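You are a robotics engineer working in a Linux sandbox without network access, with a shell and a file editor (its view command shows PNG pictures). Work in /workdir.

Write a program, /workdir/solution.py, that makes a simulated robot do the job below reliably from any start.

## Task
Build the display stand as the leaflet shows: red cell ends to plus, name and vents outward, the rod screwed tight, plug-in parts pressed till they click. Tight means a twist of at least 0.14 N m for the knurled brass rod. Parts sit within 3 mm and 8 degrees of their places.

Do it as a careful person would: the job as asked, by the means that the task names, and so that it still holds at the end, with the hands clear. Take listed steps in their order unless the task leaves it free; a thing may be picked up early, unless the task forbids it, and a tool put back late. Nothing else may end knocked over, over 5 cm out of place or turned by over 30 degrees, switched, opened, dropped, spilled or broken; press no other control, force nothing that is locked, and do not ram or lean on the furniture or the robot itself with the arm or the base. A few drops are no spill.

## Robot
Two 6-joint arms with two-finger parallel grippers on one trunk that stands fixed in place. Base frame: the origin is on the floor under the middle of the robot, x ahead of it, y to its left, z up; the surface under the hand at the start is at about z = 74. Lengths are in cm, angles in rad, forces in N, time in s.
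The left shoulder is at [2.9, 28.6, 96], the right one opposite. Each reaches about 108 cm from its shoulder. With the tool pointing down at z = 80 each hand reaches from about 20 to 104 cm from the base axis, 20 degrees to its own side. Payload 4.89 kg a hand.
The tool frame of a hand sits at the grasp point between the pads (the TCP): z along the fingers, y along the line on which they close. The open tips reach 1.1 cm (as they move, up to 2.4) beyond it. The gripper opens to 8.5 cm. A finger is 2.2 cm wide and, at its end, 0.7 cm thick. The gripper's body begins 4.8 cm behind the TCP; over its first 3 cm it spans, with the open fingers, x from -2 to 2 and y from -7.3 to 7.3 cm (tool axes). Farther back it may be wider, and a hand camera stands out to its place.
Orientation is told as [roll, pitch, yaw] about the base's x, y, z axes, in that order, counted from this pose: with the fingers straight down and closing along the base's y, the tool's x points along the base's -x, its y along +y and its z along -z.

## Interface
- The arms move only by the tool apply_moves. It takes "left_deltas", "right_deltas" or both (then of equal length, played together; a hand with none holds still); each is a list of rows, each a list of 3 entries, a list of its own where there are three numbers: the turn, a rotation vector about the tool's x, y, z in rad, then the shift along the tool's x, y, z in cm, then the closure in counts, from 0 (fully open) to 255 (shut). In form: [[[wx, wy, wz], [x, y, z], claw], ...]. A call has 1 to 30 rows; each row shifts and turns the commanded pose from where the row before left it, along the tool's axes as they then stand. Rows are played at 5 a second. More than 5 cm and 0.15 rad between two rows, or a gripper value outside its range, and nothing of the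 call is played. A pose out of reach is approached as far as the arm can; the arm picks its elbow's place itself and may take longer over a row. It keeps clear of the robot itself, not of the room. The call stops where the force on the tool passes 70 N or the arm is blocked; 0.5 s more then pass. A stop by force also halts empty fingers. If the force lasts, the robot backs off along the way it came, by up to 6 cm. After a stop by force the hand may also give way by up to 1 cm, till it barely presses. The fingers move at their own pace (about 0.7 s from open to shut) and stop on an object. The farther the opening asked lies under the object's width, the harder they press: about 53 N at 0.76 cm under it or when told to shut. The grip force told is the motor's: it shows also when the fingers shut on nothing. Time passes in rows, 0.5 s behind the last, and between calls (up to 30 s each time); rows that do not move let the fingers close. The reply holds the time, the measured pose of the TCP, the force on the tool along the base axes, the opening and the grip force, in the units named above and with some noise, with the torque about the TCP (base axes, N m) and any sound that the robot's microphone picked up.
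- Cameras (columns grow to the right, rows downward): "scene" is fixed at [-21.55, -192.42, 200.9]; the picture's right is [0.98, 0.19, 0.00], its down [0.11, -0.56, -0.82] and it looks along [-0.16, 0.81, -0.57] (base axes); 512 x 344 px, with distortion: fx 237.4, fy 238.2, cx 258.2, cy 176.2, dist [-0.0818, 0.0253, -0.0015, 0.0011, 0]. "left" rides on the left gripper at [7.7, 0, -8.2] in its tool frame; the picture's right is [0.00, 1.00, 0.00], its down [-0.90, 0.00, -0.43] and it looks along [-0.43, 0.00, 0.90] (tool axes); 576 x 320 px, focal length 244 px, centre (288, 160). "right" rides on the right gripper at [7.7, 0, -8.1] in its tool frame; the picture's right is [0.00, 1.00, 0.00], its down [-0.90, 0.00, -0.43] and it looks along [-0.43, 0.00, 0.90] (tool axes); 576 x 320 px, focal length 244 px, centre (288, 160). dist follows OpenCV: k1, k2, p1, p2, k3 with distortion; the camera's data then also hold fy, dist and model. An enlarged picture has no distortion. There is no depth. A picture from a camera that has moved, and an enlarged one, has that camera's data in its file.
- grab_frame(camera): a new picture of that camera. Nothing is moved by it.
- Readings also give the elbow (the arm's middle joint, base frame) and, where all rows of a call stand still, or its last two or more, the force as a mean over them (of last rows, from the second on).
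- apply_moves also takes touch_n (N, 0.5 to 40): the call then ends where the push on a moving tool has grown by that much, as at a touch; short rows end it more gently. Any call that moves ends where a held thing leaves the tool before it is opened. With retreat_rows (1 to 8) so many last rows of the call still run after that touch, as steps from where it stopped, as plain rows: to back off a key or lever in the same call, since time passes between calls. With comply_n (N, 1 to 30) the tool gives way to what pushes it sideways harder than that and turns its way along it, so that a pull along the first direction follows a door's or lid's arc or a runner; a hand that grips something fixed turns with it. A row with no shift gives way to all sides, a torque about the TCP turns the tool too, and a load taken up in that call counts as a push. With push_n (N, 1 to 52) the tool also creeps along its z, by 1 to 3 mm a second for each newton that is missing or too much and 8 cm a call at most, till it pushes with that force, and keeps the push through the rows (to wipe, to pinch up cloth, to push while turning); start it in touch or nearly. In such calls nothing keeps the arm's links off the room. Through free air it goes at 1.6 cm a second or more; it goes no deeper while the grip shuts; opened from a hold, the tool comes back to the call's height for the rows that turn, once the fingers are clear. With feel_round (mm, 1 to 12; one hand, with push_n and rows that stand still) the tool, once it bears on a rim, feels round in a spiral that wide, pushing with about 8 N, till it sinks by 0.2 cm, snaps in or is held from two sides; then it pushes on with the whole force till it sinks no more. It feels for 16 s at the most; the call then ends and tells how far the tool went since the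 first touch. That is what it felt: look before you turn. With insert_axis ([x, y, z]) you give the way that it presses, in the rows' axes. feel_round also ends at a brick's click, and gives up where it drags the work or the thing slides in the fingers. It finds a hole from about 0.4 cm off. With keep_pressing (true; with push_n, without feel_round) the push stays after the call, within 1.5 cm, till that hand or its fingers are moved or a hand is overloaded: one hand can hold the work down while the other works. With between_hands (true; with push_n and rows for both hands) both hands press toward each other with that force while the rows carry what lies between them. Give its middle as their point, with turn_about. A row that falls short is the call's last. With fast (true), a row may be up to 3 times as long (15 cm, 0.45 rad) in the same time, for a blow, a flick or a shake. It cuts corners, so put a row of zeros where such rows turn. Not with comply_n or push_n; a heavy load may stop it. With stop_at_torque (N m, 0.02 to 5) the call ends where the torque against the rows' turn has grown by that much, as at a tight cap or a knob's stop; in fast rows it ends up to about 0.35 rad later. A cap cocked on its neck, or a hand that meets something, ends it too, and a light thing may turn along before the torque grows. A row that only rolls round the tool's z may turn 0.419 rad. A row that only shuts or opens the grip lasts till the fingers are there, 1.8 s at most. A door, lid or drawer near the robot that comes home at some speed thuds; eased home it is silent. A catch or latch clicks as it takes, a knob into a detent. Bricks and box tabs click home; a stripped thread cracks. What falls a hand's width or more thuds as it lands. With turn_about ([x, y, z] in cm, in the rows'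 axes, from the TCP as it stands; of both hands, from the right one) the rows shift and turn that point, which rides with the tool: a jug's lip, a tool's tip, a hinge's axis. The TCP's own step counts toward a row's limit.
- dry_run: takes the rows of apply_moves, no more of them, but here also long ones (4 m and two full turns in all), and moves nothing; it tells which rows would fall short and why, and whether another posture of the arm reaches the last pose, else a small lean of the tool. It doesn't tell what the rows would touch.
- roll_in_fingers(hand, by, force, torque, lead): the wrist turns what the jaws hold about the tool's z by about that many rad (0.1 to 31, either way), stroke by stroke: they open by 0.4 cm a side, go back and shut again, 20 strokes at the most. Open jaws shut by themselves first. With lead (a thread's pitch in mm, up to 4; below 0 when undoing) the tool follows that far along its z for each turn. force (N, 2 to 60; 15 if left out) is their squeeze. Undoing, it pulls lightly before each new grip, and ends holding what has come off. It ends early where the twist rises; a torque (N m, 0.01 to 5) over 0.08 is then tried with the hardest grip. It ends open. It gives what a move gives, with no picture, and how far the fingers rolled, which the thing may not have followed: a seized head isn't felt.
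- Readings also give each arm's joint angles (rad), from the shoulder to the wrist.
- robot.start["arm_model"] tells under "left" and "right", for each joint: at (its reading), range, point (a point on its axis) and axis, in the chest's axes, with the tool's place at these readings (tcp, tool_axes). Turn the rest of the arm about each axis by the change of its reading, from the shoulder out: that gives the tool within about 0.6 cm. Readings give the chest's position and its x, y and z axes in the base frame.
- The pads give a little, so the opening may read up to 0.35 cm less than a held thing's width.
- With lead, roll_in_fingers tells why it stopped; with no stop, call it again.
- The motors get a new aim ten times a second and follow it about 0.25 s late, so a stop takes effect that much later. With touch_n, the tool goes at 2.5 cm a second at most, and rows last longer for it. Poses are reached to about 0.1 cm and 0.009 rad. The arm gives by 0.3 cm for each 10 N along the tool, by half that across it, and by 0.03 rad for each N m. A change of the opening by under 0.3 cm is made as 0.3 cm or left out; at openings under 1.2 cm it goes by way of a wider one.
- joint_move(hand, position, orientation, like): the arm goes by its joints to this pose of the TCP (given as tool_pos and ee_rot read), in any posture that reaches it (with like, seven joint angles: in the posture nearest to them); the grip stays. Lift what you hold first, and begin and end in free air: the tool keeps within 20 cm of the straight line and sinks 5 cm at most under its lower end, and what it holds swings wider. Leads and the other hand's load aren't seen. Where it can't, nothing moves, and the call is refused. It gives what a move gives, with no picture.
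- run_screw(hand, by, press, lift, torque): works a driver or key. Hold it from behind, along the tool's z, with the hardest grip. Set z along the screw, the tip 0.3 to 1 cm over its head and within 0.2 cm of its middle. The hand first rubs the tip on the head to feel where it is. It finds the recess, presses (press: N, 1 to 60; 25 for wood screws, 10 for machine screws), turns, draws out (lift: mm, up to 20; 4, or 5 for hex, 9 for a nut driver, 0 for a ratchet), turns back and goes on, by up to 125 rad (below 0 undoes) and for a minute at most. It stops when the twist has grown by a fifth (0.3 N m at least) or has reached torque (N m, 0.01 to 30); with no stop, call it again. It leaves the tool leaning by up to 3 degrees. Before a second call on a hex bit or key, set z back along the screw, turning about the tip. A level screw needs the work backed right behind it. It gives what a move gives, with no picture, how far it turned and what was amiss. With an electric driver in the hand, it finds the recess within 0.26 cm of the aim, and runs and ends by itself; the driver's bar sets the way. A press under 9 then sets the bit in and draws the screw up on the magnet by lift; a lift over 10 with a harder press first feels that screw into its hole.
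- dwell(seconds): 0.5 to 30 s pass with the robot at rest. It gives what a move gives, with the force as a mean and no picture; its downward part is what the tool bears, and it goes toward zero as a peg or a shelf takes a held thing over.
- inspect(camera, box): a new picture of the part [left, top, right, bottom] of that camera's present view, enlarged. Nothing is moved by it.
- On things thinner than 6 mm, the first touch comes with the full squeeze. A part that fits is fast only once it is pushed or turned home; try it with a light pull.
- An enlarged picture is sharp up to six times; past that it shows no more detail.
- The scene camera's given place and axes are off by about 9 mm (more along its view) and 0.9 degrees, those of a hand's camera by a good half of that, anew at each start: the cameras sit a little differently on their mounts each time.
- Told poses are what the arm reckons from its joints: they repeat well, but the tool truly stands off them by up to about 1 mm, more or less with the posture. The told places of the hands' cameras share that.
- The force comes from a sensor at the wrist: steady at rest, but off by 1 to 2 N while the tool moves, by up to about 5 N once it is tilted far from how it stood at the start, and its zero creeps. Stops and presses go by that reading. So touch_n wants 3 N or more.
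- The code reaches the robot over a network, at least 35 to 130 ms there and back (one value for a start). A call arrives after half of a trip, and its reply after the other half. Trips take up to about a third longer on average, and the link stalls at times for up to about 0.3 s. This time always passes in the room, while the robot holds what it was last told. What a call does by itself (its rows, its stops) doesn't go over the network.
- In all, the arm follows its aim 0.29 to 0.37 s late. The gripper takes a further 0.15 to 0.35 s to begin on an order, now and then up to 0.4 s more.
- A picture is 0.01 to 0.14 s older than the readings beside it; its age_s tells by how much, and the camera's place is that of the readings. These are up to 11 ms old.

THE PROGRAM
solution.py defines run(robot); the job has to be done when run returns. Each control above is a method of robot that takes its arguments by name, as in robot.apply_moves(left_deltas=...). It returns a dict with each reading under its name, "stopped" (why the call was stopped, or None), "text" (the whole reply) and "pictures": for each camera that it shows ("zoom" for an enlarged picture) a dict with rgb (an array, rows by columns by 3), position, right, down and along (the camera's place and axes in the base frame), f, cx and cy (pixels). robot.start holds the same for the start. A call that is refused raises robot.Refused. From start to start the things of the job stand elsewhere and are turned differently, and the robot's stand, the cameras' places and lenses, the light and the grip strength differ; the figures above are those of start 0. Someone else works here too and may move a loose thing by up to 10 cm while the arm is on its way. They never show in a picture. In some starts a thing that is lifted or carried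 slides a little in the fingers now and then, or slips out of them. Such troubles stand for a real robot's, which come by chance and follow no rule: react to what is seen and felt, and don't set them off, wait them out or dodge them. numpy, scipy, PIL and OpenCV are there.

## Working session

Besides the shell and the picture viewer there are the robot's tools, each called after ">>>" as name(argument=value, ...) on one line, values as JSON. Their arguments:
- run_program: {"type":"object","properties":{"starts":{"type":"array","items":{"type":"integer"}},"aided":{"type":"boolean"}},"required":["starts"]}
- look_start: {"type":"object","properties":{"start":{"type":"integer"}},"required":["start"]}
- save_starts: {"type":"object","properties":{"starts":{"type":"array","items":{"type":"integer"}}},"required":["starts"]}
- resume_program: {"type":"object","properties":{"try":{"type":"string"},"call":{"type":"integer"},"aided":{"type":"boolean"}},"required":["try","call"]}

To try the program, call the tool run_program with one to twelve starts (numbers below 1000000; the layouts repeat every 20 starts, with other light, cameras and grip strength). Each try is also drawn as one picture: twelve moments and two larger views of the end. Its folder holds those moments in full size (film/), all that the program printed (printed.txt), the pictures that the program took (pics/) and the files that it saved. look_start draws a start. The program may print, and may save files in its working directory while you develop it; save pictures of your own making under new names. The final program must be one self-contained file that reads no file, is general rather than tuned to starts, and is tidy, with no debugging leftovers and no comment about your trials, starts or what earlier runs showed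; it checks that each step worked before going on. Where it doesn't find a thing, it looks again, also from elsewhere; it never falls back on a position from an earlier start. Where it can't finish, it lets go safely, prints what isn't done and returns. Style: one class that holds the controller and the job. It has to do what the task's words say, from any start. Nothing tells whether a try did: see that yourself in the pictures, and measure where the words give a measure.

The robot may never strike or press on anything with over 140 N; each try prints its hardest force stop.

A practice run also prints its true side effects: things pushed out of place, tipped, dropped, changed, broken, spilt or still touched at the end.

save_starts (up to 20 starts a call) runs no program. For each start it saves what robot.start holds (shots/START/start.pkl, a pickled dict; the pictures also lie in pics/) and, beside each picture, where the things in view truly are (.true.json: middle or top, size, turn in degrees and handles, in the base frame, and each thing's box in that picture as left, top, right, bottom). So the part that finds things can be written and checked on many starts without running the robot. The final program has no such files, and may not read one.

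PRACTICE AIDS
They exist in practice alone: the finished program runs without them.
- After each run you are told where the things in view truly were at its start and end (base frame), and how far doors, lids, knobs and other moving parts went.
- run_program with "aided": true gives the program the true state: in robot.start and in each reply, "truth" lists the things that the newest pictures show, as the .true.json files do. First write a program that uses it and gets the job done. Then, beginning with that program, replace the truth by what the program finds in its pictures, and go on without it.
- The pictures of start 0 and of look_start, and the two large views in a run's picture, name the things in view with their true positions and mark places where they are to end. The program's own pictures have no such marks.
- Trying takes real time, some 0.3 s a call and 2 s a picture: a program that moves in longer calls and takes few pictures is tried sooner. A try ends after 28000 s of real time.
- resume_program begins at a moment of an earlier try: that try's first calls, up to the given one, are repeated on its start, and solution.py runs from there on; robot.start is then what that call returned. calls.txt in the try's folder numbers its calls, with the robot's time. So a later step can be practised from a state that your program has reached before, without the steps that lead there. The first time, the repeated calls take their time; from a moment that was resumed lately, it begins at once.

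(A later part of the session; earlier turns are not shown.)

```bash
cd /workdir/dev; cat see.py
```

```text
    # ---- Seeing

    def ground(self, points):
        """The height of the board or the table under the points."""
        local = carry(inverse(self.board), points)
        inside = np.all([(local[..., i] > low) & (local[..., i] < high) for i, (low, high) in enumerate(BOARD)], 0)
        return self.board[2, 3] - BOARD_THICK * ~inside

    def map_heights(self, but=None):
        """Note for each square millimetre of the table how high the things on it reach, leaving out one part."""
        self.heights = np.full((1400, 1800), -np.inf, np.float32)
        things = [(self.shapes["stand"].solids, self.stand), (fixtures(), self.board)]
        things += [(part.body.solids, part.pose) for part in self.known(but)]
        outlines = [carry(pose, solid.corners) for solids, pose in things for solid in solids]
        for corners in sorted(outlines, key=lambda corners: corners[:, 2].max()):
            cv2.fillConvexPoly(self.heights, cv2.convexHull(np.int32(10 * corners[:, 1::-1] + [900, 0])), corners[:, 2].max())

    def support(self, points):
        """The height of whatever is under the points."""
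        cells = np.clip(np.int32(10 * points[..., :2] + [0, 900]), 0, np.subtract(self.heights.shape, 1))
        return np.maximum(self.ground(points), self.heights[cells[..., 0], cells[..., 1]])

    def known(self, but=None):
        """The parts that have been found and are not in the working hand, leaving out one."""
        return [part for part in self.parts.values()
                if part.pose is not None and part is not but and not (self.held and part is self.held.part)]

    def standing(self, but=None):
        """The solids of the stand and of the parts in it, with their poses."""
        return [(self.shapes["stand"].solids, self.stand)] + [(part.body.solids, part.pose) for part in self.known(but) if part.seated]

    @staticmethod
    def rested(body, poses, level):
        """The poses, lowered or raised till the body touches the level under it."""
        poses = np.array(poses)
        points = body.cloud[::1 + len(body.cloud) // 150] @ poses[:, :3, :3].transpose(0, 2, 1) + poses[:, None, :3, 3]
        poses[:, 2, 3] -= (points[..., 2] - level(points)).min(1)
        return poses

    def search(self, body, views, seeds, shift, turn, resting=False, rounds=10, keep=10, axes=np.eye(3)):
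        """Climb from the best seeds to the poses whose colours fit the views best. Gives poses and merits, best first."""
        def merit(poses):
            total = sum(evidence(body, poses, view)[0] for view in views) / len(views)
            middles = poses[:, :3] @ np.r_[body.middle, 1]
            return total / body.shown.sum(1).mean() - resting * 0.1 * (middles[:, 2] - self.stand[2, 3]) / body.radius

        poses = self.rested(body, seeds, self.support) if resting else seeds
        poses = poses[np.argsort(-merit(poses))[:keep]]
        for size in 0.75 ** np.arange(rounds):
            noise = self.chance.normal(size=(len(poses), 30, 6)) * np.r_[shift, turn] * size
            noise *= self.chance.random(noise.shape) < 0.6
            noise[:, 0] = 0
            tried, noise = np.repeat(poses, 30, 0), noise.reshape(-1, 2, 3) @ axes.T
            middles = tried[:, :3] @ np.r_[body.middle, 1] + noise[:, 0]
            tried[:, :3, :3] = Rotation.from_rotvec(noise[:, 1]).as_matrix() @ tried[:, :3, :3]
            tried[:, :3, 3] = middles - tried[:, :3, :3] @ body.middle
            tried = self.rested(body, tried, self.support) if resting else tried
            merits = merit(tried).reshape(-1, 30)
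            poses = tried[merits.argmax(1) + 30 * np.arange(len(poses))]
        order = np.argsort(-merits.max(1))
        return poses[order], merits.max(1)[order]

    def screens(self, view):
        return [(gripper(round(view.width, 1))[:6], view.tool)]

    def fit(self, body, pose, views, play, reaches=(0.25, 0.15, 0.08, 0.05, 0.05), screens=(), lens=None, axes=np.eye(3)):
        """Move a body till its edges lie on those in the views. Play is how far it may be off, along and about the
        axes. With a lens, that is fitted too. Gives the pose and the share of its edges that were found."""
        change = np.r_[np.zeros(6), np.zeros(7) if lens is None else lens]
        basis = block_diag(axes, axes, np.eye(7))
        stiffness = basis * np.r_[play, LENS_PLAY * (1e-6 if lens is None else 1)] ** -2.0 @ basis.T
        middle, first, share = carry(pose, body.middle), pose, 0.0
        for reach in reaches:
            slopes, misses, clarity, weights, widths = [], [], [], [], []
            for view in views:
                index = outline(body, pose, view, [*screens, *self.screens(view)])
                if len(index) < 10:
                    continue
                points = carry(pose, body.points[index])
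                local = carry(inverse(view.pose), points)
                span = max(2, round(reach * view.focal / np.median(local[:, 2])))
                found, normals, weight = seek_edges(view, points, body.tangents[index] @ pose[:3, :3].T, span)
                offsets = (normals * local[:, :2]).sum(1) / local[:, 2]
                pull = np.c_[normals, -offsets] * view.focal / local[:, 2:]
                push = pull @ view.pose[:3, :3].T
                slopes.append(np.c_[push, np.cross(points - middle - change[:3], push), -pull, -np.cross(local, pull), offsets * view.focal])
                misses.append(((project(view, points) - found) * normals).sum(1))
                clarity.append(weight)
                weights.append(weight * min(1, 60 / len(index)))
                widths.append(np.full(len(index), 0.3 + span / 5))
            if not slopes:
                break
            slopes, misses, clarity, weights, widths = map(np.concatenate, (slopes, misses, clarity, weights, widths))
            step = np.zeros(13)
            for _ in range(6):
                trust = weights / (1 + ((misses + slopes @ step) / widths) ** 2) ** 1.5 / widths ** 2
                step = -np.linalg.solve(slopes.T @ (slopes * trust[:, None]) + stiffness, slopes.T @ (trust * misses) + stiffness @ change)
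            change += step
            share = np.mean((np.abs(misses + slopes @ step) < 0.6 + widths) * clarity)
            pose = frame(middle + change[:3], change[3:6]) @ frame(-middle) @ first
            if lens is not None:
                lens[:] = change[6:]
                for view in views:
                    self.correct(view, lens)
        return pose, share

    def patches(self, view, colour, size):
        """Where the view shows patches of a colour of about that size: points just above the ground."""
        cells = view.tones[1:-1, 1:-1]
        odds = np.where(cells >= 0, ODDS[COLOURS.index(colour), cells], -1)
        scale = size * view.focal / (view.pose[2, 3] - self.stand[2, 3])
        smooth = cv2.blur(odds, (round(scale) | 1,) * 2, borderType=cv2.BORDER_REPLICATE)
        count, _, stats, middles = cv2.connectedComponentsWithStats(np.uint8(smooth > max(0.0, smooth.max() - 0.9)))
        middles = middles[1:][np.argsort(-stats[1:, 4])[:8]]
        rays = np.c_[(middles - view.centre) / view.focal, np.ones(len(middles))] @ view.pose[:3, :3].T
        return view.pose[:3, 3] + rays * ((self.stand[2, 3] + 1 - view.pose[2, 3]) / rays[:, 2:])

    def calibrate(self, hand, views, pose):
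        """Fit a camera's mount and focal length, and the stand's pose, to views of the stand from several sides."""
        body, rows, places = self.shapes["stand"], [np.c_[np.zeros((3, 3)), 0.1 * np.eye(3)]], [np.zeros(3)]
        for view in views:
            guesses = self.search(body, [view], np.array([pose] * 5), [0.8, 0.8, 0.8], [0, 0, 0.02], rounds=12)[0]
            guess, _ = max((self.fit(body, guess, [view], [0.5, 0.5, 0.5, 0.01, 0.01, 0.02], (0.5, 0.3, 0.2, 0.1, 0.05))
                            for guess in guesses), key=lambda pair: pair[1])
            places.append(guess[:3, 3])
            rows.append(np.c_[np.eye(3), -view.told[:3, :3]])
        solved = np.linalg.lstsq(np.vstack(rows), np.concatenate(places), rcond=None)[0]
        self.lens[hand][:3] += solved[3:]
        for view in views:
            self.correct(view, self.lens[hand])
        return self.fit(body, frame(solved[:3], rotvec(guess) * Z), views, [0.5, 0.5, 0.5, 1e-4, 1e-4, 0.02],
                        (0.4, 0.3, 0.2, 0.12, 0.08, 0.05, 0.05), lens=self.lens[hand])

    def guesses(self, part, views, spot, doubt, askew=False):
        """Poses in which a loose part may lie near a spot, going by its colours: flat as it can rest, or else askew."""
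        body, found = part.body, []
        spots = spot + doubt * np.array([(x, y, 0) for x in (-1, 0, 1) for y in (-1, 0, 1)])
        for up in askew_ups(part.kind) if askew else RESTS[part.kind]:
            turns = Rotation.from_rotvec(np.outer(np.arange(24) * np.pi / 12, Z)) * Rotation.align_vectors(Z, up)[0]
            seeds = np.tile(np.eye(4), (len(spots), len(turns), 1, 1))
            seeds[..., :3, :3] = turns.as_matrix()
            seeds[..., :3, 3] = spots[:, None] - turns.apply(body.middle)
            for tilt in (0.2,) if askew else (0, min(0.25, 0.8 / body.radius)):
                shift, turn = [0.3 + doubt / 2] * 2 + [0], [tilt, tilt, 0.2]
                found += list(self.search(body, views, seeds.reshape(-1, 4, 4), shift, turn, True, keep=4)[0][:2])
        return found

    def match(self, body, pose, views):
        """How well a body's colours fit the views at a pose, from -1 to 1."""
        right, shown = np.sum([evidence(body, pose[None], view) for view in views], 0)[:, 0]
        return right / max(shown, 0.3 * body.shown.sum(1).mean())

    @staticmethod
    def holes_seen(body, pose, views):
        """Above zero where a body's holes look dark in the views that should show them, below zero where they don't."""
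        total = 0.0
        for view, hole in product(views, [solid for solid in body.solids if solid.flat]):
            middle, eye = hole.corners.mean(0), carry(inverse(pose), view.pose[:3, 3])
            if unit(eye - middle) @ hole.normals[-1] > 0.25 and not hidden(body.solids, middle[None], eye)[0]:
                inside, around = [brightness(view, carry(pose, middle + size * (hole.corners - middle))) for size in (0.5, 1.5)]
                total += np.clip(around - inside, 0, 0.25) - 0.1
        return total

    def rated(self, part, pose, views, reaches=(0.25, 0.15, 0.08, 0.05, 0.05)):
        """A loose part's pose fitted to the edges, with how well it then explains the views: about 1 is good."""
        body = part.body
        pose, share = self.fit(body, pose, views, [0.2, 0.2, 0.2, 0.1, 0.1, 0.1], reaches, self.standing())
        high, low = [self.rested(body, [pose], level)[0, 2, 3] for level in (self.support, self.ground)]
        amiss = max(0, pose[2, 3] - high - 0.25, low - pose[2, 3] - 0.25)
        mistaken = any(gap(solid, carry(inverse(other.pose) @ pose, body.middle[None]))[0] < 0 for other in self.known(part)
                       for solid in other.body.solids if solid.colour == body.solids[0].colour)
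        plain = 0.01 * pose[2, 2] + 0.04 * (np.abs(pose[2, :3]).max() > 0.998)
        return Record(pose=pose, rating=share + 0.4 * self.match(body, pose, views) + plain - amiss - mistaken)

    def identify(self, part, views, spot, hints=()):
        """The pose of a loose part from close views, with its rating. Hints are poses that it may have."""
        body, fits = part.body, []
        self.map_heights(part)
        for askew in (False, True):
            poses = self.guesses(part, views, spot, 0.15 * body.radius, askew) + ([] if askew else list(hints))
            fits += [self.rated(part, pose, views) for pose in poses]
            best = max(fits, key=lambda found: found.rating)
            if not 0.2 < best.rating < 0.9:
                break
        alike = [best.pose @ frame(body.middle, turn) @ frame(-body.middle) for turn in [0 * Z, *LOOKALIKES.get(part.kind, [])]]
        best = max((self.rated(part, pose, views, (0.15, 0.08, 0.05, 0.04)) for pose in alike),
                   key=lambda found: found.rating + self.holes_seen(body, found.pose, views))
        upright = abs(best.pose[2, :3]).argmax()
        up = best.pose[:3, upright] * np.sign(best.pose[2, upright])
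        if up[2] > np.cos(min(0.05, 0.15 / body.radius)):
            middle = carry(best.pose, body.middle)
            level = frame(middle, np.cross(up, Z)) @ frame(-middle) @ best.pose
            best.pose = self.fit(body, level, views, [0.1, 0.1, 0.05, 1e-4, 1e-4, 0.05], (0.08, 0.05, 0.04), self.standing())[0]
        if part.kind in PANELS:
            unmoved = np.abs(carry(best.pose, body.middle) - carry(part.pose, body.middle)).max() < 1
            best.pose = max((best.pose @ flip for flip in FLIPS), key=lambda pose: 0.4 * pose[2, 2]
                            + (0.2 + unmoved) * pose[:3, 1] @ part.pose[:3, 1]
                            + (part.kind == "long panel") * self.marks_seen(part, pose, views))
        return best

    def marks_seen(self, part, pose, views):
        """Above zero where the views show letters or vents on a long panel's marked face, or none on its plain one."""
        screens, total = self.standing(part) + [(other.body.solids, other.pose) for other in self.known(part) if not other.seated], 0.0
        for view in views:
            way, contrasts = unit(carry(inverse(pose), view.pose[:3, 3]) - part.body.middle), []
            for height in (1.8, 2.0, 2.2, 2.4, 2.6):
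                band = carry(pose, [(0.3 * np.sign(way[0]), y, height) for y in np.linspace(-3, 3, 120)])
                seen = self.cells_at(view, band) >= 0
                for solids, place in screens:
                    seen &= ~hidden(solids, carry(inverse(place), band), carry(inverse(place), view.pose[:3, 3]), 0.1)
                if abs(way[0]) > 0.3 and seen.mean() > 0.5:
                    column, row = project(view, band[seen]).astype(int).T
                    light = tone(view.image[row, column])[:, 0]
                    contrasts.append(np.median(np.abs(light[8:] - light[:-8])))
            total -= way[0] * np.clip(max(contrasts, default=0.05) / 0.05 - 1, -1, 1)
        return total

    @staticmethod
    def blank(view, solids, pose, wholly=True):
        """Take solids out of a view: all that they cover, or only what has their colours there."""
        cells = view.tones[1:-1, 1:-1]
        for colour in {solid.colour for solid in solids}:
            covered = silhouette(view, [solid for solid in solids if solid.colour == colour], pose)
            covered = cv2.dilate(covered, np.ones((round(view.focal / 150) | 1,) * 2)) > 0
            cells[covered & (wholly or ODDS[COLOURS.index(colour), cells] > -0.5)] = -1

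    @staticmethod
    def cells_at(view, points):
        column, row = np.clip(project(view, points) + 1, 0, np.subtract(view.tones.shape[::-1], 1)).astype(int).T
        return view.tones[row, column]

    def spot_stand(self, views):
        """Place the stand and its board roughly, by their colours in some views. True if they show it."""
        body, found = self.shapes["stand"], []
        for spot in thinned(np.concatenate([self.patches(view, "brown", 5) for view in views]), 4):
            seeds = np.array([frame(spot + [x, y, -1], heading * Z) for x in (-3, 0, 3) for y in (-6, -3, 0, 3, 6) for heading in (-0.5, 0, 0.5)])
            poses, merits = self.search(body, views, seeds, [1.5, 1.5, 0], [0, 0, 0.15], keep=8)
            found.append((merits[0], poses[0]))
        pose = max(found, key=lambda pair: pair[0], default=(0, None))[1]
        if pose is None or self.match(body, pose, views) < 0.3:
            return False
        self.board = self.stand = pose
        return True

    def spot(self, part, views):
        """Where wide views may show a loose part: poses with their ratings, the likeliest first."""
        body, spots, found = part.body, [], []
        self.map_heights(part)
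        for spot in np.concatenate([self.patches(view, *SIGNS[part.kind]) for view in views]):
            local = carry(inverse(self.board), spot)
            if (np.abs(local[:2] + [5, 0]) < [40, 62]).all() and all(np.linalg.norm(spot - other) > 1.5 for other in spots):
                spots.append(spot)
        for spot in spots:
            ring = spot + body.radius * 0.7 * np.array([0 * X, X, -X, Y, -Y])
            seen = [np.mean(self.cells_at(view, ring) >= 0) / np.linalg.norm(view.pose[:3, 3] - spot) for view in views]
            near = [views[i] for i in np.argsort(seen)[::-1][:3] if seen[i] > 0]
            for pose in self.guesses(part, near, spot, min(1.2, 0.3 * body.radius)) if near else []:
                if self.match(body, pose, near) > -0.2:
                    found.append(self.rated(part, pose, near, (0.4, 0.3, 0.2)))
                    found[-1].rating *= max(np.mean(self.cells_at(view, carry(pose, body.skin)) >= 0) for view in near) ** 0.5
        return sorted(found, key=lambda each: -each.rating)

    def spot_cloth(self, views):
        """Points on top of any heap of cloth beside the board."""
        grid = np.stack(np.meshgrid(np.arange(-40, 45, 1.0), np.arange(-80, 80, 1.0), 0.0, indexing="ij"), -1)
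        points = carry(self.board, grid.reshape(-1, 3))
        cells = np.array([self.cells_at(view, points) for view in views])
        odds = np.where(cells >= 0, ODDS[COLOURS.index("cloth"), cells], np.inf).min(0)
        cloth = np.uint8((odds > 0) & np.isfinite(odds) & (self.ground(points) < self.board[2, 3])).reshape(grid.shape[:2])
        cloth = cv2.morphologyEx(cv2.morphologyEx(cloth, cv2.MORPH_CLOSE, np.ones((3, 3))), cv2.MORPH_OPEN, np.ones((3, 3)))
        heights = np.minimum(1.6 * cv2.distanceTransform(cloth, cv2.DIST_L2, 3), 14).ravel()
        return (points + np.outer(heights, Z))[heights > 0]
```

```bash
cd /workdir/dev; cat plan.py
```

```text
    # ---- Planning

    def obstacles(self, but=None, now=True):
        """Points on all that stands about, but for one part, and on the other hand if it now holds something out."""
        clouds = [carry(self.board, board_cloud()), carry(self.stand, self.shapes["stand"].cloud), self.cloth]
        other = OTHER[self.hand]
        if now and self.loads[other]:
            clouds.append(carry(self.aim[other], gripper_cloud(round(self.width(other), 1))))
        return np.concatenate(clouds + [carry(part.pose, part.body.cloud) for part in self.known(but)])

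    def room(self, tool, width, cloud, load=None):
        """The least gap that a hand and its load leave to the ground and the obstacles, beyond a small margin."""
        solids = gripper(round(width, 1))
        margins = np.where(np.arange(len(solids)) < 4, 0.08, 0.45)
        corners = carry(tool, np.concatenate([solid.corners for solid in solids]))
        least = (corners[:, 2] - self.ground(corners) - np.repeat(margins, [len(solid.corners) for solid in solids])).min()
        if least < 0:
            return least
        local = carry(inverse(tool), cloud)
        near = local[(np.abs(local - [2.2, 0, -10]) < [9.7, 9.2, 14]).all(1)]
        for solid, margin in zip(solids, margins):
            least = min(least, gap(solid, near).min(initial=9) - margin)
        if load:
            local = carry(inverse(load.grip), local)
            near = local[np.linalg.norm(local - load.part.body.middle, axis=1) < load.part.body.radius + 2]
            corners = carry(tool @ load.grip, load.part.body.corners)
            least = min(least, (corners[:, 2] - self.ground(corners)).min(), *[gap(solid, near).min(initial=9) for solid in load.part.body.solids])
        return min(least, 1.5)

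    def reaches(self, hand, tool, cloud):
        """Whether an arm can take a pose with its forearm and wrist well clear of everything, the parked arm included."""
        posture = self.posture(hand, tool)
        if not posture or SIDE[hand] * tool[1, 3] < -FARTHEST_ACROSS:
            return False
        links = np.concatenate([np.linspace(a, b, 4) for a, b in zip(posture.corners, posture.corners[1:])])
        over_chest = (links[:, 0] < 22) & (links[:, 2] < 100)
        if over_chest.any() or links[:, 2].min() < self.stand[2, 3] + 10:
            return False
        tall = cloud[cloud[:, 2] > links[:, 2].min() - 9]
        return (np.linalg.norm(tall[:, None] - links, axis=2) > 8.5).all()

    def route(self, hand, goal):
        """Tool poses that lead clear of everything to a goal: straight if possible, else over the top."""
        start, cloud, width = self.aim[hand], self.obstacles(), max(self.width(hand), OPEN * (1 - self.claw[hand] / 255))
        need = min(1.2, *[self.room(tool, width, cloud, self.held) - 0.1 for tool in (start, goal)])
        low = min(start[2, 3], goal[2, 3])
        for inward, rise in product((0, 8, 18), (0, 2, 4, 6, 8, 12, 17, 23, 30)):
            stops = [start]
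            for tool in (start, goal) if rise else ():
                above = raised(tool, max(0, low + rise - tool[2, 3]))
                stops.append(frame(-inward * unit(tool[:3, 3] * [1, 1, 0]) * (not self.posture(hand, above))) @ above)
            stops.append(goal)
            legs = [self.line(hand, a, b, 2.5 if self.held else 4.0) for a, b in zip(stops, stops[1:]) if not np.allclose(a, b)]
            poses = [pose for leg in legs for pose in leg]
            if all(self.reaches(hand, pose, cloud) and self.room(pose, width, cloud, self.held) > need for pose in poses[:-1]):
                return poses + [goal]
        return None

    def vantage(self, hand, points, eye, attitudes=ATTITUDES):
        """A tool pose that puts the camera at the eye with the points in view, or None."""
        cloud, width, best, most = self.obstacles(), round(self.width(hand), 1), None, 0.6
        for yaw, pitch in attitudes:
            turn = turned(Z, yaw) @ turned(Y, pitch) @ DOWN
            tool = frame(eye - turn @ self.mount[hand][:3, 3], turn)
            camera = self.camera(hand, tool)
            seen = (np.abs(project(camera, points) - camera.centre) < camera.centre * 0.97).all(1)
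            seen &= ~hidden(gripper(width)[:6], carry(inverse(tool), points), self.mount[hand][:3, 3], 0.4)
            if seen.mean() > most and self.reaches(hand, tool, cloud) and self.room(tool, width, cloud, self.held) > 1.2:
                best, most = tool, seen.mean() + 0.1
        return best

    def access(self, hand, part, pose, grasp, cloud, rise):
        """The best way to have a part in a grasp at a pose: with room to come and go, empty and loaded, or None."""
        tools = pose @ np.array(SYMMETRIES[part.kind]) @ grasp.pose
        costs = 1.5 * (1 + tools[:, 2, 2]) + 0.06 * (1 + tools[:, 0, 0]) + 3 * tools[:, 2, 1] ** 2
        for miss in part.misses:
            alike = np.abs((tools[:, :3, :3] * miss[:3, :3]).sum(1)).min(1) > 0.97
            costs += 0.25 * alike * (np.linalg.norm(tools[:, :3, 3] - miss[:3, 3], axis=1) < 1)
        usable = (tools[:, 2, 2] < -0.3) & (np.abs(tools[:, 2, 1]) < 0.82)
        best, enough, whole = None, np.inf, np.r_[cloud, carry(pose, part.body.cloud)]
        for tool, cost in [(tools[i], costs[i]) for i in np.argsort(costs) if usable[i]]:
            if cost >= enough:
                break
            checks = [(tool, grasp.width + 0.8, cloud), (tool, grasp.width, cloud)]
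            checks += [(backed(tool, by), grasp.width + 0.8, whole) for by in (0, 1.5, 3, APPROACH)]
            checks += [(raised(tool, by), grasp.width, cloud) for by in np.linspace(1.5, rise, 3)]
            rooms = list(takewhile(lambda room: room > 0, (self.room(*check) for check in checks)))
            if len(rooms) < len(checks):
                continue
            cost += 0.3 * np.exp(-min(rooms[:2] + rooms[-3:]) / 0.3)
            if cost < enough and all(self.reaches(hand, each, cloud) for each in (tool, backed(tool, APPROACH), raised(tool, rise))):
                best, enough = Record(tool=tool, grip=inverse(tool) @ pose, cost=cost), cost
        return best

    def reacher(self, hand, part, pose, rise):
        """A function that tells, and remembers, the access to a part at a pose for the number of a grasp."""
        cloud = self.obstacles(part, now=pose is part.pose)
        cloud = cloud[np.linalg.norm(cloud[:, :2] - pose[:2, 3], axis=1) < 45]
        return lru_cache(None)(lambda number: self.access(hand, part, pose, grasps(part.kind)[number], cloud, rise))

    @staticmethod
    def transfer(hand, part, source, target, purpose):
        """The best grasp that has access at both ends of a move, or None. The purpose is "seat", "rest" or "offer"."""
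        best = None
        for number, grasp in enumerate(grasps(part.kind)):
            if best and grasp.cost > best.cost:
                break
            if grasp.suits[purpose] and source(number) and target(number):
                take, give = source(number), target(number)
                if not best or grasp.cost + take.cost + give.cost < best.cost:
                    best = Record(hand=hand, purpose=purpose, width=grasp.width, take=take.tool, give=give.tool,
                                  goal=give.tool @ take.grip, cost=grasp.cost + take.cost + give.cost)
        return best

    def free_poses(self, part, turn):
        """The handiest few poses in which a part, turned so, rests on level ground with room around it."""
        footprint = thinned((part.body.cloud - part.body.middle) @ turn.T * [1, 1, 0], 0.3 * part.body.radius ** 0.5)
        grid = carry(self.board, [(x, y, 0) for x in range(-30, 16, 2) for y in range(-40, 41, 2)])
        level = np.ptp(self.ground(grid[:, None] + footprint + 0.7 * unit(footprint)), axis=1) == 0
        grid = grid[level & (grid[:, 0] > NEAREST)]
        cloud = self.obstacles(part, now=False)
        cloud = thinned(cloud[cloud[:, 2] > self.board[2, 3] + 0.1] * [1, 1, 0], 0.5)
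        space = cKDTree(cloud[:, :2]).query((grid[:, None] + footprint)[..., :2])[0].min(1)
        cost = 0.08 * np.linalg.norm(grid - carry(self.stand, -12 * X), axis=1) + 0.05 * np.linalg.norm(grid - part.pose[:3, 3], axis=1)
        order, spots = np.argsort(cost - np.minimum(space, 8)), []
        for spot in grid[order][space[order] > 1]:
            if len(spots) < 4 and all(np.linalg.norm(spot - other) > 9 for other in spots):
                spots.append(spot)
        return [self.rested(part.body, [frame(spot - turn @ part.body.middle, turn)], self.ground)[0] for spot in spots]

    def stopovers(self, part, pose, upright):
        """Groups of poses in which a part may be set down on its way, upright or else on a side or as it lies."""
        ups = (pose @ np.array(SYMMETRIES[part.kind]))[:, 2, :3]
        sides = sorted(unit(np.array(RESTS[part.kind][1:], float).reshape(-1, 3)), key=lambda side: -(ups @ side).max())
        for up in [Z] if upright else [*sides[:2], pose[2, :3]]:
            spins = SPINS[::24 if part.kind in ROUND and upright else 2]
            turns = [spin[:3, :3] @ Rotation.align_vectors(Z, up)[0].as_matrix() for spin in spins]
            for group in zip_longest(*[self.free_poses(part, turn) for turn in turns]):
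                yield [pose for pose in group if pose is not None]

    def transfers(self, hand, part, source, targets, purpose):
        """The possible transfers of a part to any of some poses, the best first."""
        steps = [self.transfer(hand, part, source, self.reacher(hand, part, target, LIFT), purpose) for target in targets]
        return sorted(filter(None, steps), key=lambda step: step.cost)

    def next_step(self, hand, part, pose, depth, seats):
        """A transfer that seats a part, or after which at most so many more do; at depth 3, any that takes it to a free
        place. A flat panel is offered to the other hand."""
        source = self.reacher(hand, part, pose, LIFT)
        if depth == 0:
            return self.transfer(hand, part, source, seats[hand], "seat")
        if depth == 2 and part.kind in PANELS:
            top = unit(Z - SIDE[hand] * Y)
            offers = [frame(MIDAIR - 2.2 * top, np.c_[np.cross(way, top), way, top]) for way in (X, -X)]
            return next(iter(self.transfers(hand, part, source, offers, "offer")), None)
        if not any(source(number) for number in range(len(grasps(part.kind)))):
            return None
        for targets in self.stopovers(part, pose, depth == 1):
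            steps = self.transfers(hand, part, source, targets, "rest")
            for step in [step for step in steps if not np.allclose(step.take, step.give, atol=0.4)][:6]:
                if depth == 3 or any(self.next_step(each, part, step.goal, depth - 1, seats) for each in (hand, OTHER[hand])):
                    return step
        return None

    def plan(self, part, hands=HANDS, depths=4):
        """The first transfer on the shortest way to a part's seat, or None."""
        seats = {hand: self.reacher(hand, part, self.seat(part), SEATS[part.name][2] + HOVER) for hand in HANDS}
        if not any(seats[hand](number) for number, grasp in enumerate(grasps(part.kind)) if grasp.suits["seat"] for hand in HANDS):
            raise RuntimeError(f"there is no room to put the {part.name} in")
        steps = (self.next_step(hand, part, part.pose, depth, seats)
                 for depth, hand in product(range(depths), sorted(hands, key=lambda each: each != self.hand)))
        return next(filter(None, steps), None)

    def stroke(self, hand, part):
        """A pose for the shut fingers on top of a part, and a shift that slides it towards more room; or None."""
        cloud, own = self.obstacles(part), carry(part.pose, part.body.cloud)
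        middle, bars = own.mean(0), cKDTree(cloud[cloud[:, 2] > own[:, 2].min() + 0.1])
        ways = [bearing(azimuth, np.pi / 2) for azimuth in np.arange(16) * np.pi / 8]
        ways.sort(key=lambda way: way @ unit(middle - carry(self.stand, -12 * X)) - self.chance.random()
                  - sum(min(2, bars.query(own + by * way)[0].min()) for by in (1, 2, 4, 6)))
        tops = thinned(carry(part.pose, part.body.skin[part.body.outward @ part.pose[2, :3] > 0.45]), 0.5)
        tops = tops[np.argsort(np.linalg.norm((tops - middle)[:, :2], axis=1))][:40]
        for length, way, top, yaw in product((6, 3), ways[:4], tops, (0, np.pi / 2, -np.pi / 2)):
            tool = frame(top + finger_reach(0) * Z, turned(Z, yaw) @ DOWN)
            path = [frame(by * way) @ tool for by in range(length + 1)]
            if all(self.room(each, 0, cloud) > 0 for each in path) and all(self.reaches(hand, each, cloud) for each in (tool, path[-1])):
                for rise in (0.4, 0.8, 1.2):
                    if self.room(raised(tool, rise), 0, own) > 0.1:
                        return Record(tool=raised(tool, rise), shift=length * way)
        return None

    def seat(self, part):
        host, pose, _ = SEATS[part.name]
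        return (self.stand if host == "stand" else self.parts[host].pose) @ pose
```

```bash
cd /workdir/dev; sed -n 1,270p job.py
```

```text
    # ---- Going about

    def go(self, goal):
        """Take the working hand to a goal by a clear route. True if it got there."""
        for _ in range(3):
            poses = self.route(self.hand, goal)
            if poses and self.play(self.hand, poses):
                return True
            if not poses or self.reply["stopped"]:
                break
        return False

    def park(self):
        hand = self.hand
        if np.linalg.norm(self.aim[hand] - PARKED[hand]) > 1 and not self.go(PARKED[hand]):
            self.creep(raised(self.aim[hand], 8), 0.45, 15)
            if not self.go(PARKED[hand]):
                raise RuntimeError(f"the {hand} hand finds no way aside")

    def use(self, hand):
        """Make a hand the working one, and park the other."""
        if hand != self.hand:
            self.park()
            self.switch()

    def switch(self):
        """Go on with the other hand. Each arm reckons places a little differently, so all poses go over to its reckoning."""
        if self.held:
            self.held.part.pose = self.tool(self.hand) @ self.held.grip
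        self.hand = OTHER[self.hand]
        board = self.boards.get(self.hand, self.board)
        self.shift(board @ inverse(self.board), self.known())
        self.board = board

    def shift(self, change, parts):
        self.stand = change @ self.stand
        for part in parts:
            part.pose = change @ part.pose

    def jaws(self, opening):
        aim = self.aim[self.hand]
        self.claw[self.hand] = int(np.clip(round(255 * (1 - opening / OPEN)), 0, 255))
        if self.play(self.hand, [aim]):
            self.aim[self.hand] = aim

    def withdraw(self, opening):
        self.jaws(opening)
        self.move(self.hand, backed(self.aim[self.hand], APPROACH), 1.2)

    def creep(self, goal, stride, force):
        """Move in a straight line till the goal or a touch. Gives the distance that is left."""
        start = self.aim[self.hand]
        shift, turn = goal[:3, 3] - start[:3, 3], rotvec(inverse(start) @ goal)
        count = int(max(np.linalg.norm(shift) / stride, np.linalg.norm(turn) / 0.05)) + 1
        poses = [frame(start[:3, 3] + share * shift, start[:3, :3] @ turned(turn, share)) for share in np.arange(1, count + 1) / count]
        self.play(self.hand, poses + [goal], touch_n=force)
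        return (goal - self.tool(self.hand))[:3, 3] @ unit(shift)

    # ---- Looking about

    def look_from(self, points, eyes, attitudes=ATTITUDES):
        """Bring the camera to the first of the eyes from which it can see the points. True if there is one."""
        for eye in eyes:
            tool = self.vantage(self.hand, points, eye, attitudes)
            if tool is not None and self.go(tool):
                return True
        return False

    def overview(self, spot, pitch=0.0):
        """A wide view from high over a spot, or from as near to that as the arm gets: a list of one view or none."""
        eyes = [spot * [1, 1, 0] - back * unit(spot * [1, 1, 0]) + (TABLE + 46) * Z for back in range(0, 30, 3)]
        attitudes = [(0, pitch)]
        ahead = turned(Y, pitch) @ DOWN @ self.mount[self.hand][:3, 2]
        return next(([self.panorama(self.hand)] for eye in eyes if self.look_from(eye + 30 * ahead[None], [eye], attitudes)), [])

    def survey(self):
        """Find the stand, calibrate both cameras on it, and find all else."""
        views = []
        for hand, side in SIDE.items():
            self.use(hand)
            own = []
            for spot in [(58, 20 * side, 0), (75, 0, 0), (50, -15 * side, 0), (70, 45 * side, 0)]:
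                own += self.overview(np.array(spot, float), 0.44)
                if self.boards or own and self.spot_stand(own):
                    break
            else:
                raise RuntimeError("the stand's floor is nowhere to be seen")
            own += self.overview(carry(self.stand, (-9, 27 * side, 0)))
            if not self.boards:
                self.spot_stand(own)
            self.cloth = self.spot_cloth(views + own)
            self.board = self.stand = self.boards[hand] = self.gauge(own)
            views += own
        for name, place in RACK.items():
            self.parts[name].pose = self.board @ place
        self.explain(views)
        for kind in SIGNS:
            for part in self.parts.values():
                if part.kind == kind and part.pose is None:
                    spots = self.spot(part, views)
                    if spots and spots[0].rating > 0.3:
                        part.pose = spots[0].pose
                        self.explain(views)

    def gauging_views(self):
        corners, views = carry(self.stand, self.shapes["stand"].corners), []
        for yaw, pitch, azimuth, slant in GAUGING:
            for less in (0, 0.1, 0.2, 0.3, 0.45):
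                eye = self.stand[:3, 3] + 2 * Z + 27 * bearing(azimuth, slant + less)
                if self.look_from(corners, [eye], [(yaw, pitch - less)]):
                    views.append(self.close_up(self.hand, corners))
                    break
        return views

    def gauge(self, wide):
        """Calibrate the working hand's camera on the stand. Gives the stand's pose."""
        lens, close = self.lens[self.hand], []
        for attempt in range(6):
            lens[:] = 0
            close = close if attempt % 3 else self.gauging_views()
            for view in close + wide:
                self.correct(view, lens)
            self.spot_stand(close + wide)
            pose, share = self.calibrate(self.hand, close, self.stand)
            if share > 0.7 - 0.03 * attempt:
                for view in wide:
                    self.correct(view, lens)
                play, reaches = [0.5, 0.5, 0.5, 1e-4, 1e-4, 0.02], (0.3, 0.2, 0.12, 0.08, 0.05, 0.05)
                return self.fit(self.shapes["stand"], pose, close + wide, play, reaches, lens=lens)[0]
        raise RuntimeError(f"the {self.hand} camera does not make out the stand")

    def explain(self, views, lost=None):
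        """Take all that is known out of the views. A part that is lost may lie on the other things, so only their colours go."""
        for view in views:
            self.blank(view, [LEAFLET, LABEL], self.board)
            self.blank(view, self.shapes["stand"].solids, self.stand, not lost)
            for part in self.known(lost):
                self.blank(view, part.body.solids, part.pose, not lost or part.body.radius < 4)

    def study(self, part, pose, hints=()):
        """Look closely from several sides at a place where a part may be. Gives its pose there with a rating."""
        middle, radius = carry(pose, part.body.middle), part.body.radius
        points = middle + (0.8 * radius + 0.7) * np.array([X, -X, Y, -Y, Z * min(1, 2 / radius)])
        views = []
        for azimuth, slant in SIDES:
            eyes = [middle + (24 + radius / 2) * bearing(np.pi + (azimuth - np.pi) * (1 - less), slant + less / 2) for less in (0, 0.2, 0.4)]
            eyes = [eye for eye in eyes if self.shows(part.body, pose, eye)]
            if self.look_from(points, eyes):
                views.append(self.close_up(self.hand, points))
                if len(views) == 3:
                    found = self.identify(part, views, middle, hints)
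                    if not 0.35 < found.rating < 0.8:
                        return found
        return self.identify(part, views, middle, hints) if len(views) > 1 else Record(pose=pose, rating=0.0)

    def shows(self, body, pose, eye):
        """Whether the stand leaves most of a body open to an eye."""
        points = carry(pose, body.skin[(body.outward @ pose[:3, :3].T) @ (eye - pose[:3, 3]) > 0])
        covered = [hidden(solids, carry(inverse(place), points), carry(inverse(place), eye)) for solids, place in self.standing()]
        return np.any(covered, 0).mean() < 0.5

    def find(self, part):
        """Measure a loose part's pose; if it isn't where it was, look around for it."""
        best, last = Record(rating=0.0), self.stand[:3, 3]
        if part.pose is not None:
            last, hints = carry(part.pose, part.body.middle), [part.pose]
            self.map_heights(part)
            likely = self.rested(part.body, [part.pose], self.support)[0]
            if np.linalg.norm((part.pose - self.seat(part))[:2, 3]) < 1.5:
                hints += [raised(self.seat(part), by) for by in np.arange(0, SEATS[part.name][2] + 0.3, 0.3)]
                likely = raised(self.seat(part), SEATS[part.name][2] / 4)
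            best = self.study(part, likely, hints)
        views, places = [], []
        lookouts = [(last + 6 * X, 0.44), (last - 16 * X, 0)]
        lookouts += [(carry(self.board, (x, y, 0)), pitch) for x, pitch in ((-9, 0), (-18, 0.44)) for y in (24, -24)]
        for spot, pitch in lookouts:
            if best.rating > 0.65:
                break
            self.use(self.nearer_hand(spot))
            views += self.overview(spot, pitch)
            self.explain(views, part)
            most = len(places) + 2
            for guess in self.spot(part, views) if views else []:
                middle = carry(guess.pose, part.body.middle)
                if best.rating <= 0.65 and guess.rating > 0.3 and len(places) < most and all(np.linalg.norm(middle - other) > 2 for other in places):
                    places.append(middle)
                    self.use(self.nearer_hand(middle))
                    best = max(best, self.study(part, guess.pose, [guess.pose]), key=lambda found: found.rating)
        if best.rating < 0.5:
            raise RuntimeError(f"the {part.name} is nowhere to be seen")
        part.pose = best.pose

    def nearer_hand(self, spot):
        return self.hand if (spot - self.board[:3, 3])[1] * SIDE[self.hand] > -6 else OTHER[self.hand]

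    def glance(self, part, play=(0.1, 0.1, 0.005, 0.001, 0.001, 0.02)):
        """Check from where the hand is that a part still lies there, and refine its pose. True if it does."""
        view = self.close_up(self.hand, carry(part.pose, part.body.corners), 12)
        reaches = (0.4, 0.3) * bool(self.loads[OTHER[self.hand]]) + (0.2, 0.12, 0.08, 0.05)
        pose, share = self.fit(part.body, part.pose, [view], play, reaches, self.standing(part))
        if share + 0.3 * self.match(part.body, pose, [view]) < 0.35:
            return False
        part.pose = pose
        return True

    def refit(self, host=None):
        """Measure from where the hand is the pose of a part in the stand, or of the whole by its floor or its lid.
        True if it was made out."""
        body, pose = (host.body, host.pose) if host else (self.shapes["stand"], self.stand)
        screens = self.standing(host)[host is None:]
        if self.held:
            screens.append((self.held.part.body.solids, self.tool(self.hand) @ self.held.grip))
        view = self.close_up(self.hand, carry(pose, body.corners))
        play = [0.1, 0.1, 0.005, 0.001, 0.001, 0.005] if host else [0.15, 0.15, 0.03, 1e-4, 1e-4, 0.01]
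        found, share = self.fit(body, pose, [view], play, (0.35, 0.2, 0.12, 0.08, 0.05, 0.04), screens)
        if share > 0.45 and host and host.kind != "lid":
            host.pose = found
        elif share > 0.45:
            self.shift(found @ inverse(pose), [part for part in self.parts.values() if part.seated])
        return share > 0.45

    def find_stand(self):
        """Look around for the stand when it is no longer where it was."""
        lid = self.parts["lid"]
        body, last = (lid.body, lid.pose) if lid.seated else (self.shapes["stand"], self.stand)
        views = self.overview(last[:3, 3] - 14 * X)
        if views:
            seeds = [last @ frame((x, y, 0), heading * Z) for x, y in product(range(-12, 13, 3), repeat=2) for heading in (-0.5, 0, 0.5)]
            fits = [self.fit(body, pose, views, [0.5, 0.5, 0.002, 1e-4, 1e-4, 0.05], (0.8, 0.5, 0.3, 0.2, 0.15))
                    for pose in [last, *self.search(body, views, np.array(seeds), [1.5, 1.5, 0], [0, 0, 0.15])[0]]]
            pose, share = max(fits, key=lambda pair: pair[1])
            if share > 0.4:
                self.shift(pose @ inverse(last), [part for part in self.parts.values() if part.seated])

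    def height_in_seat(self, part):
        """How far a part stands above its seat, or None if it isn't in line with it."""
        seat = self.seat(part)
        shift = carry(part.pose, part.body.middle) - carry(seat, part.body.middle)
        twist = min(np.linalg.norm(rotvec(inverse(seat) @ part.pose @ turn)) for turn in SYMMETRIES[part.kind])
        return shift[2] if np.hypot(*shift[:2]) < 0.28 and twist < 0.18 else None

    def is_home(self, part):
        height = self.height_in_seat(part)
        return height is not None and height < 0.2 and (part.fast or part.kind not in (*PLUG_INS, "rod"))

    # ---- Handling

    def weigh_up(self):
        """Measure how the held part sits between the fingers, in which it may have slid down or turned."""
        held, tool = self.held, self.tool(self.hand)
        body, pose = held.part.body, tool @ held.grip
        view = self.close_up(self.hand, carry(pose, body.corners), 25)
        down = unit(tool[2, 1] * tool[:3, 1] - Z)
        axes = np.c_[np.cross(tool[:3, 1], down), tool[:3, 1], down]
        pads, fits = carry(tool, 1.5 * Z), []
        for slide, turn in [(0, 0), *product((0.1, 0.35, 0.6), (0, -0.08, 0.08))]:
            start = frame(pads + slide * down, turn * tool[:3, 1]) @ frame(-pads) @ pose
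            play = [0.02 if turn else 0.002, 0.003, 0.3 if slide else 0.002, 0.001, 0.1 if turn else 0.001, 0.002]
            found, share = self.fit(body, start, [view], play, (0.2, 0.12, 0.08, 0.05, 0.04), axes=axes)
            risen = (carry(pose, body.middle) - carry(found, body.middle)) @ down > 0.15
            fits.append((share + 0.3 * self.match(body, found, [view]) - 0.04 * (slide > 0) - 0.2 * (turn != 0) - risen, found))
        held.grip = inverse(view.tool) @ max(fits, key=lambda pair: pair[0])[1]

    def close_in(self, part, tool, width):
        """Bring the open fingers to a pose at a part, checking on the way that it is still there. True if they got there."""
        planned, cloud = inverse(part.pose) @ tool, self.obstacles(part)
        spare = next((spare for spare in (2.0, 1.4) if min(self.room(backed(tool, by), width + spare, cloud) for by in (0, 2, APPROACH)) > 0), 0.8)
        self.jaws(width and width + spare)
        if not self.go(backed(tool, APPROACH)) or not self.glance(part):
```

```bash
cd /workdir/dev; sed -n 271,540p job.py
```

```text
            return False
        tool = part.pose @ planned
        if self.creep(backed(tool, 0.8), 0.45, 8) < 0.3 and self.creep(tool, 0.15, 5) < 0.2 and self.glance(part):
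            return True
        self.move(self.hand, backed(tool, APPROACH), 1.2)
        return False

    def grip(self, part, step):
        """Close the fingers on a part as planned. True if they hold it."""
        hand, planned = self.hand, inverse(part.pose) @ step.take
        if self.close_in(part, step.take, step.width):
            off = inverse(self.tool(hand)) @ part.pose @ planned
            self.jaws(step.width - 1)
            if abs(self.width(hand) - step.width + 0.1) < 0.4:
                grip = frame(off[:3, 3] * [1, 0, 1], rotvec(off) * Y) @ inverse(planned)
                self.loads[hand] = Record(part=part, grip=grip, width=step.width, taken=step.take)
                return True
            self.withdraw(max(step.width, self.width(hand)) + 0.8)
        part.misses.append(step.take)
        return False

    def lift(self, part):
        height = self.height_in_seat(part)
        part.fast, part.presses = False, 0
        self.move(self.hand, raised(self.aim[self.hand], LIFT if height is None else SEATS[part.name][2] - height + 2), 1.2)
        self.weigh_up()

    def release(self):
        held, self.loads[self.hand] = self.held, None
        held.part.pose = self.tool(self.hand) @ held.grip
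        self.withdraw(held.width + 0.8)

    def hand_over(self, part, offer):
        """Hold the part out and take it with the other hand. Gives that hand's step, or None."""
        step = None
        if self.go(offer.give):
            self.weigh_up()
            self.switch()
            step = self.plan(part, [self.hand], 2)
            if step and self.grip(part, step):
                self.switch()
                self.release()
            else:
                step = None
            self.use(OTHER[self.hand])
        if step is None:
            part.misses.append(offer.give)
        return step

    def set_down(self, goal):
        """Put the held part on the ground at a pose, if there is a way there."""
        if self.go(raised(goal @ inverse(self.held.grip), LIFT)):
            self.weigh_up()
            tool = goal @ inverse(self.held.grip)
            if self.creep(raised(tool, 0.5), 0.45, 6) < 0.3:
                self.creep(raised(tool, -0.3), 0.08, 3)
            self.release()

    def let_go(self):
        """Put the held part down in a free place, or else lower it onto whatever is under it."""
        held = self.held
        steepest = min(self.tool(self.hand), held.taken, key=lambda tool: tool[2, 2])
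        for goal in self.free_poses(held.part, (steepest @ held.grip)[:3, :3]):
            if self.held and self.room(goal @ inverse(held.grip), held.width + 0.8, self.obstacles()) > 0:
                self.set_down(goal)
        if self.held:
            lowest = carry(self.tool(self.hand) @ held.grip, held.part.body.corners)[:, 2].min()
            self.creep(raised(self.aim[self.hand], TABLE - lowest), 0.3, 4)
            self.release()

    def settle(self, tool):
        """Come down to a pose, if need be several times, till the held part stands truly over its place."""
        corners = carry(self.held.grip, self.held.part.body.corners)
        self.move(self.hand, tool, 1.0)
        for _ in range(4):
            if np.abs(carry(self.tool(self.hand), corners) - carry(tool, corners))[:, :2].max() > 0.045:
                self.play(self.hand, [raised(tool, 0.4), raised(tool, 0.2), tool, tool])

    def push(self, force, rows=8, **options):
        """Push straight down with a force. True once something has clicked."""
        hand = self.hand
        self.play(hand, [self.aim[hand]] * rows, push_n=force, insert_axis=(-Z @ self.aim[hand][:3, :3]).tolist(), **options)
        self.aim[hand] = raised(self.tool(hand), -GIVE * max(0, self.reply[hand + "_force"][2]))
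        return self.clicked

    def ease(self):
        self.move(self.hand, self.tool(self.hand))

    def height_over(self, tool):
        return (self.tool(self.hand) - tool)[2, 3]

    def slide_home(self, tool):
        """Lower the held part along its guides, giving way to them. Where it catches, feel round for the way on."""
        stalls = 0
        while self.height_over(tool) > 0.25 and stalls < 3:
            before = self.height_over(tool)
            self.push(6 + stalls, int(min(30, 8 + 7 * before)), comply_n=1)
            if before - self.height_over(tool) < 0.1:
                stalls += 1
                if before > 1:
                    self.push(9, feel_round=1 + stalls / 2)
        self.ease()

    def plug_in(self, tool, entry):
        """Press the held part down, harder and harder, till it clicks. If it bears on a rim, feel round for the socket first."""
        self.clicked = False
        self.push(4, 12, comply_n=1)
        touched = self.height_over(tool)
        if not self.clicked and not self.push(20) and self.height_over(tool) > max(touched - 0.08, entry - 0.3):
            self.ease()
            self.push(20, feel_round=2.5)
        for force in (35, 50):
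            if not self.clicked and self.height_over(tool) > -0.3:
                self.push(force)
        self.ease()
        return self.clicked

    def screw(self):
        """Turn the rod between the fingers till it is tight. True if it is."""
        for _ in range(4):
            self.reply = self.robot.roll_in_fingers(hand=self.hand, by=20, force=30, torque=TWIST, lead=1.25)
            self.aim[self.hand] = self.tool(self.hand)
            if self.reply["stopped"]:
                break
        return "torque asked" in str(self.reply["stopped"])

    def enter(self, part, tool):
        """Lower the held part into its seat, where the tool will have the given pose. True if it went at least part way in."""
        entry = SEATS[part.name][2]
        self.settle(raised(tool, entry + 0.6))
        if part.kind == "rod":
            self.push(4, 15, comply_n=1)
            self.ease()
            part.fast = self.screw()
            return True
        if part.kind in PLUG_INS:
            part.fast = self.plug_in(tool, entry)
        else:
            self.slide_home(tool)
        if part.fast or -0.4 < self.height_over(tool) < max(entry - 1.2, entry / 2):
            return True
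        self.move(self.hand, raised(self.aim[self.hand], entry + HOVER - self.height_over(tool)), 1.0)
        return False

    def insert(self, part, goal):
        """Bring the held part over its seat, put it in and check it. If it does not enter, it stays in the hand."""
        variant, host = inverse(self.seat(part)) @ goal, self.parts.get(SEATS[part.name][0])
        for again in (False, True):
            if not self.go(raised(self.seat(part) @ variant @ inverse(self.held.grip), SEATS[part.name][2] + HOVER)):
                return
            self.weigh_up()
            if part.kind != "lid" and not self.refit(self.parts["lid"] if self.parts["rod"].seated else None) and not again:
                self.find_stand()
                continue
            if host:
                self.refit(host)
            tool = self.seat(part) @ variant @ inverse(self.held.grip)
            if self.enter(part, tool):
                felt_home = part.fast or self.height_over(tool) < 0.25
                self.release()
                doubtful, part.pose = raised(part.pose, 0.3), self.seat(part) @ variant
                if not felt_home or not self.glance(part, (0.02, 0.02, 0.001, 0.001, 0.001, 0.02)):
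                    part.pose = doubtful
                return

    def fasten(self, part):
        """Go back to a part that stands in its seat, and screw it tight or press it home with the finger tips."""
        top = part.body.corners[part.body.corners[:, 2] > part.body.corners[:, 2].max() - 0.02].mean(0)
        tips = Record(pose=frame(top + (finger_reach(0) + 0.3) * Z, DOWN), width=0)
        grasp = grasps("rod")[0] if part.kind == "rod" else tips
        part.presses += 1
        part.pose = raised(self.seat(part), self.height_in_seat(part))
        way = self.access(self.hand, part, part.pose, grasp, self.obstacles(part), 1.5)
        if way and self.close_in(part, way.tool, grasp.width):
            if part.kind == "rod":
                part.fast = self.screw()
            else:
                self.clicked = False
                part.fast = self.push(5) or any(self.push(force) for force in (25, 40, 52)) or self.reply[self.hand + "_force"][2] > 45
                self.ease()
            self.withdraw(grasp.width and grasp.width + 0.8)

    def drag(self, part):
        """Pull a part that no grip suits towards open ground, with the shut fingers pressed on top of it."""
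        for hand in (self.hand, OTHER[self.hand]):
            stroke = self.stroke(hand, part)
            if stroke:
                self.use(hand)
                if self.close_in(part, stroke.tool, 0):
                    self.push(7)
                    moved = np.linalg.norm(stroke.shift) - self.creep(frame(stroke.shift) @ self.aim[hand], 0.3, 12)
                    part.pose = frame(moved * unit(stroke.shift)) @ part.pose
                    self.withdraw(0)
                return
        raise RuntimeError(f"the fingers do not get at the {part.name} as it lies")

    # ---- The job

    def advance(self, part):
        """Look where a part is, and take the next step with it."""
        self.use(self.hand if part.pose is None else self.nearer_hand(part.pose[:3, 3]))
        self.find(part)
        if self.is_home(part):
            return
        if self.height_in_seat(part) is not None and part.kind in (*PLUG_INS, "rod") and part.presses < 2:
            return self.fasten(part)
        step = self.plan(part)
        if step and step.hand != self.hand:
            self.use(step.hand)
            self.find(part)
            step = self.plan(part)
        if not step:
            return self.drag(part)
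        self.use(step.hand)
        if step.purpose == "seat" and part.kind == "lid":
            # Once in the hand, the lid hides the stand from the camera.
            if self.go(raised(step.give, SEATS["lid"][2] + HOVER + 3)) and not self.refit():
                return self.find_stand()
            step = self.plan(part, [self.hand]) or step
        if self.grip(part, step):
            self.lift(part)
            step = self.hand_over(part, step) if step.purpose == "offer" else step
            if step and step.purpose == "seat":
                self.insert(part, step.goal)
            elif step:
                self.set_down(step.goal)
        if self.held:
            self.let_go()

    def install(self, part):
        for _ in range(14):
            try:
                self.advance(part)
            except InterruptedError as slip:
                print(f"Trouble: {slip}.")
                self.move(self.hand, raised(self.aim[self.hand], 5), 1.2)
                continue
            if self.is_home(part):
                part.seated = True
                return
        raise RuntimeError(f"the {part.name} does not go in")

    def leave(self):
        """Put down whatever a hand still holds, and take both hands out of the way."""
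        for _ in HANDS:
            try:
                if self.held:
                    self.let_go()
                self.park()
            except (RuntimeError, InterruptedError, self.robot.Refused) as trouble:
                print(f"Trouble: {trouble}.")
            self.switch()

    def work(self):
        try:
            self.survey()
            for part in self.parts.values():
                self.install(part)
        except (RuntimeError, self.robot.Refused) as trouble:
            print(f"Stopped: {trouble}.")
        self.leave()
        missing = [part.name for part in self.parts.values() if not part.seated]
        print("Not fitted: " + ", ".join(missing) + "." if missing else "The stand is built.")


def run(robot):
    StandBuilder(robot).work()
```

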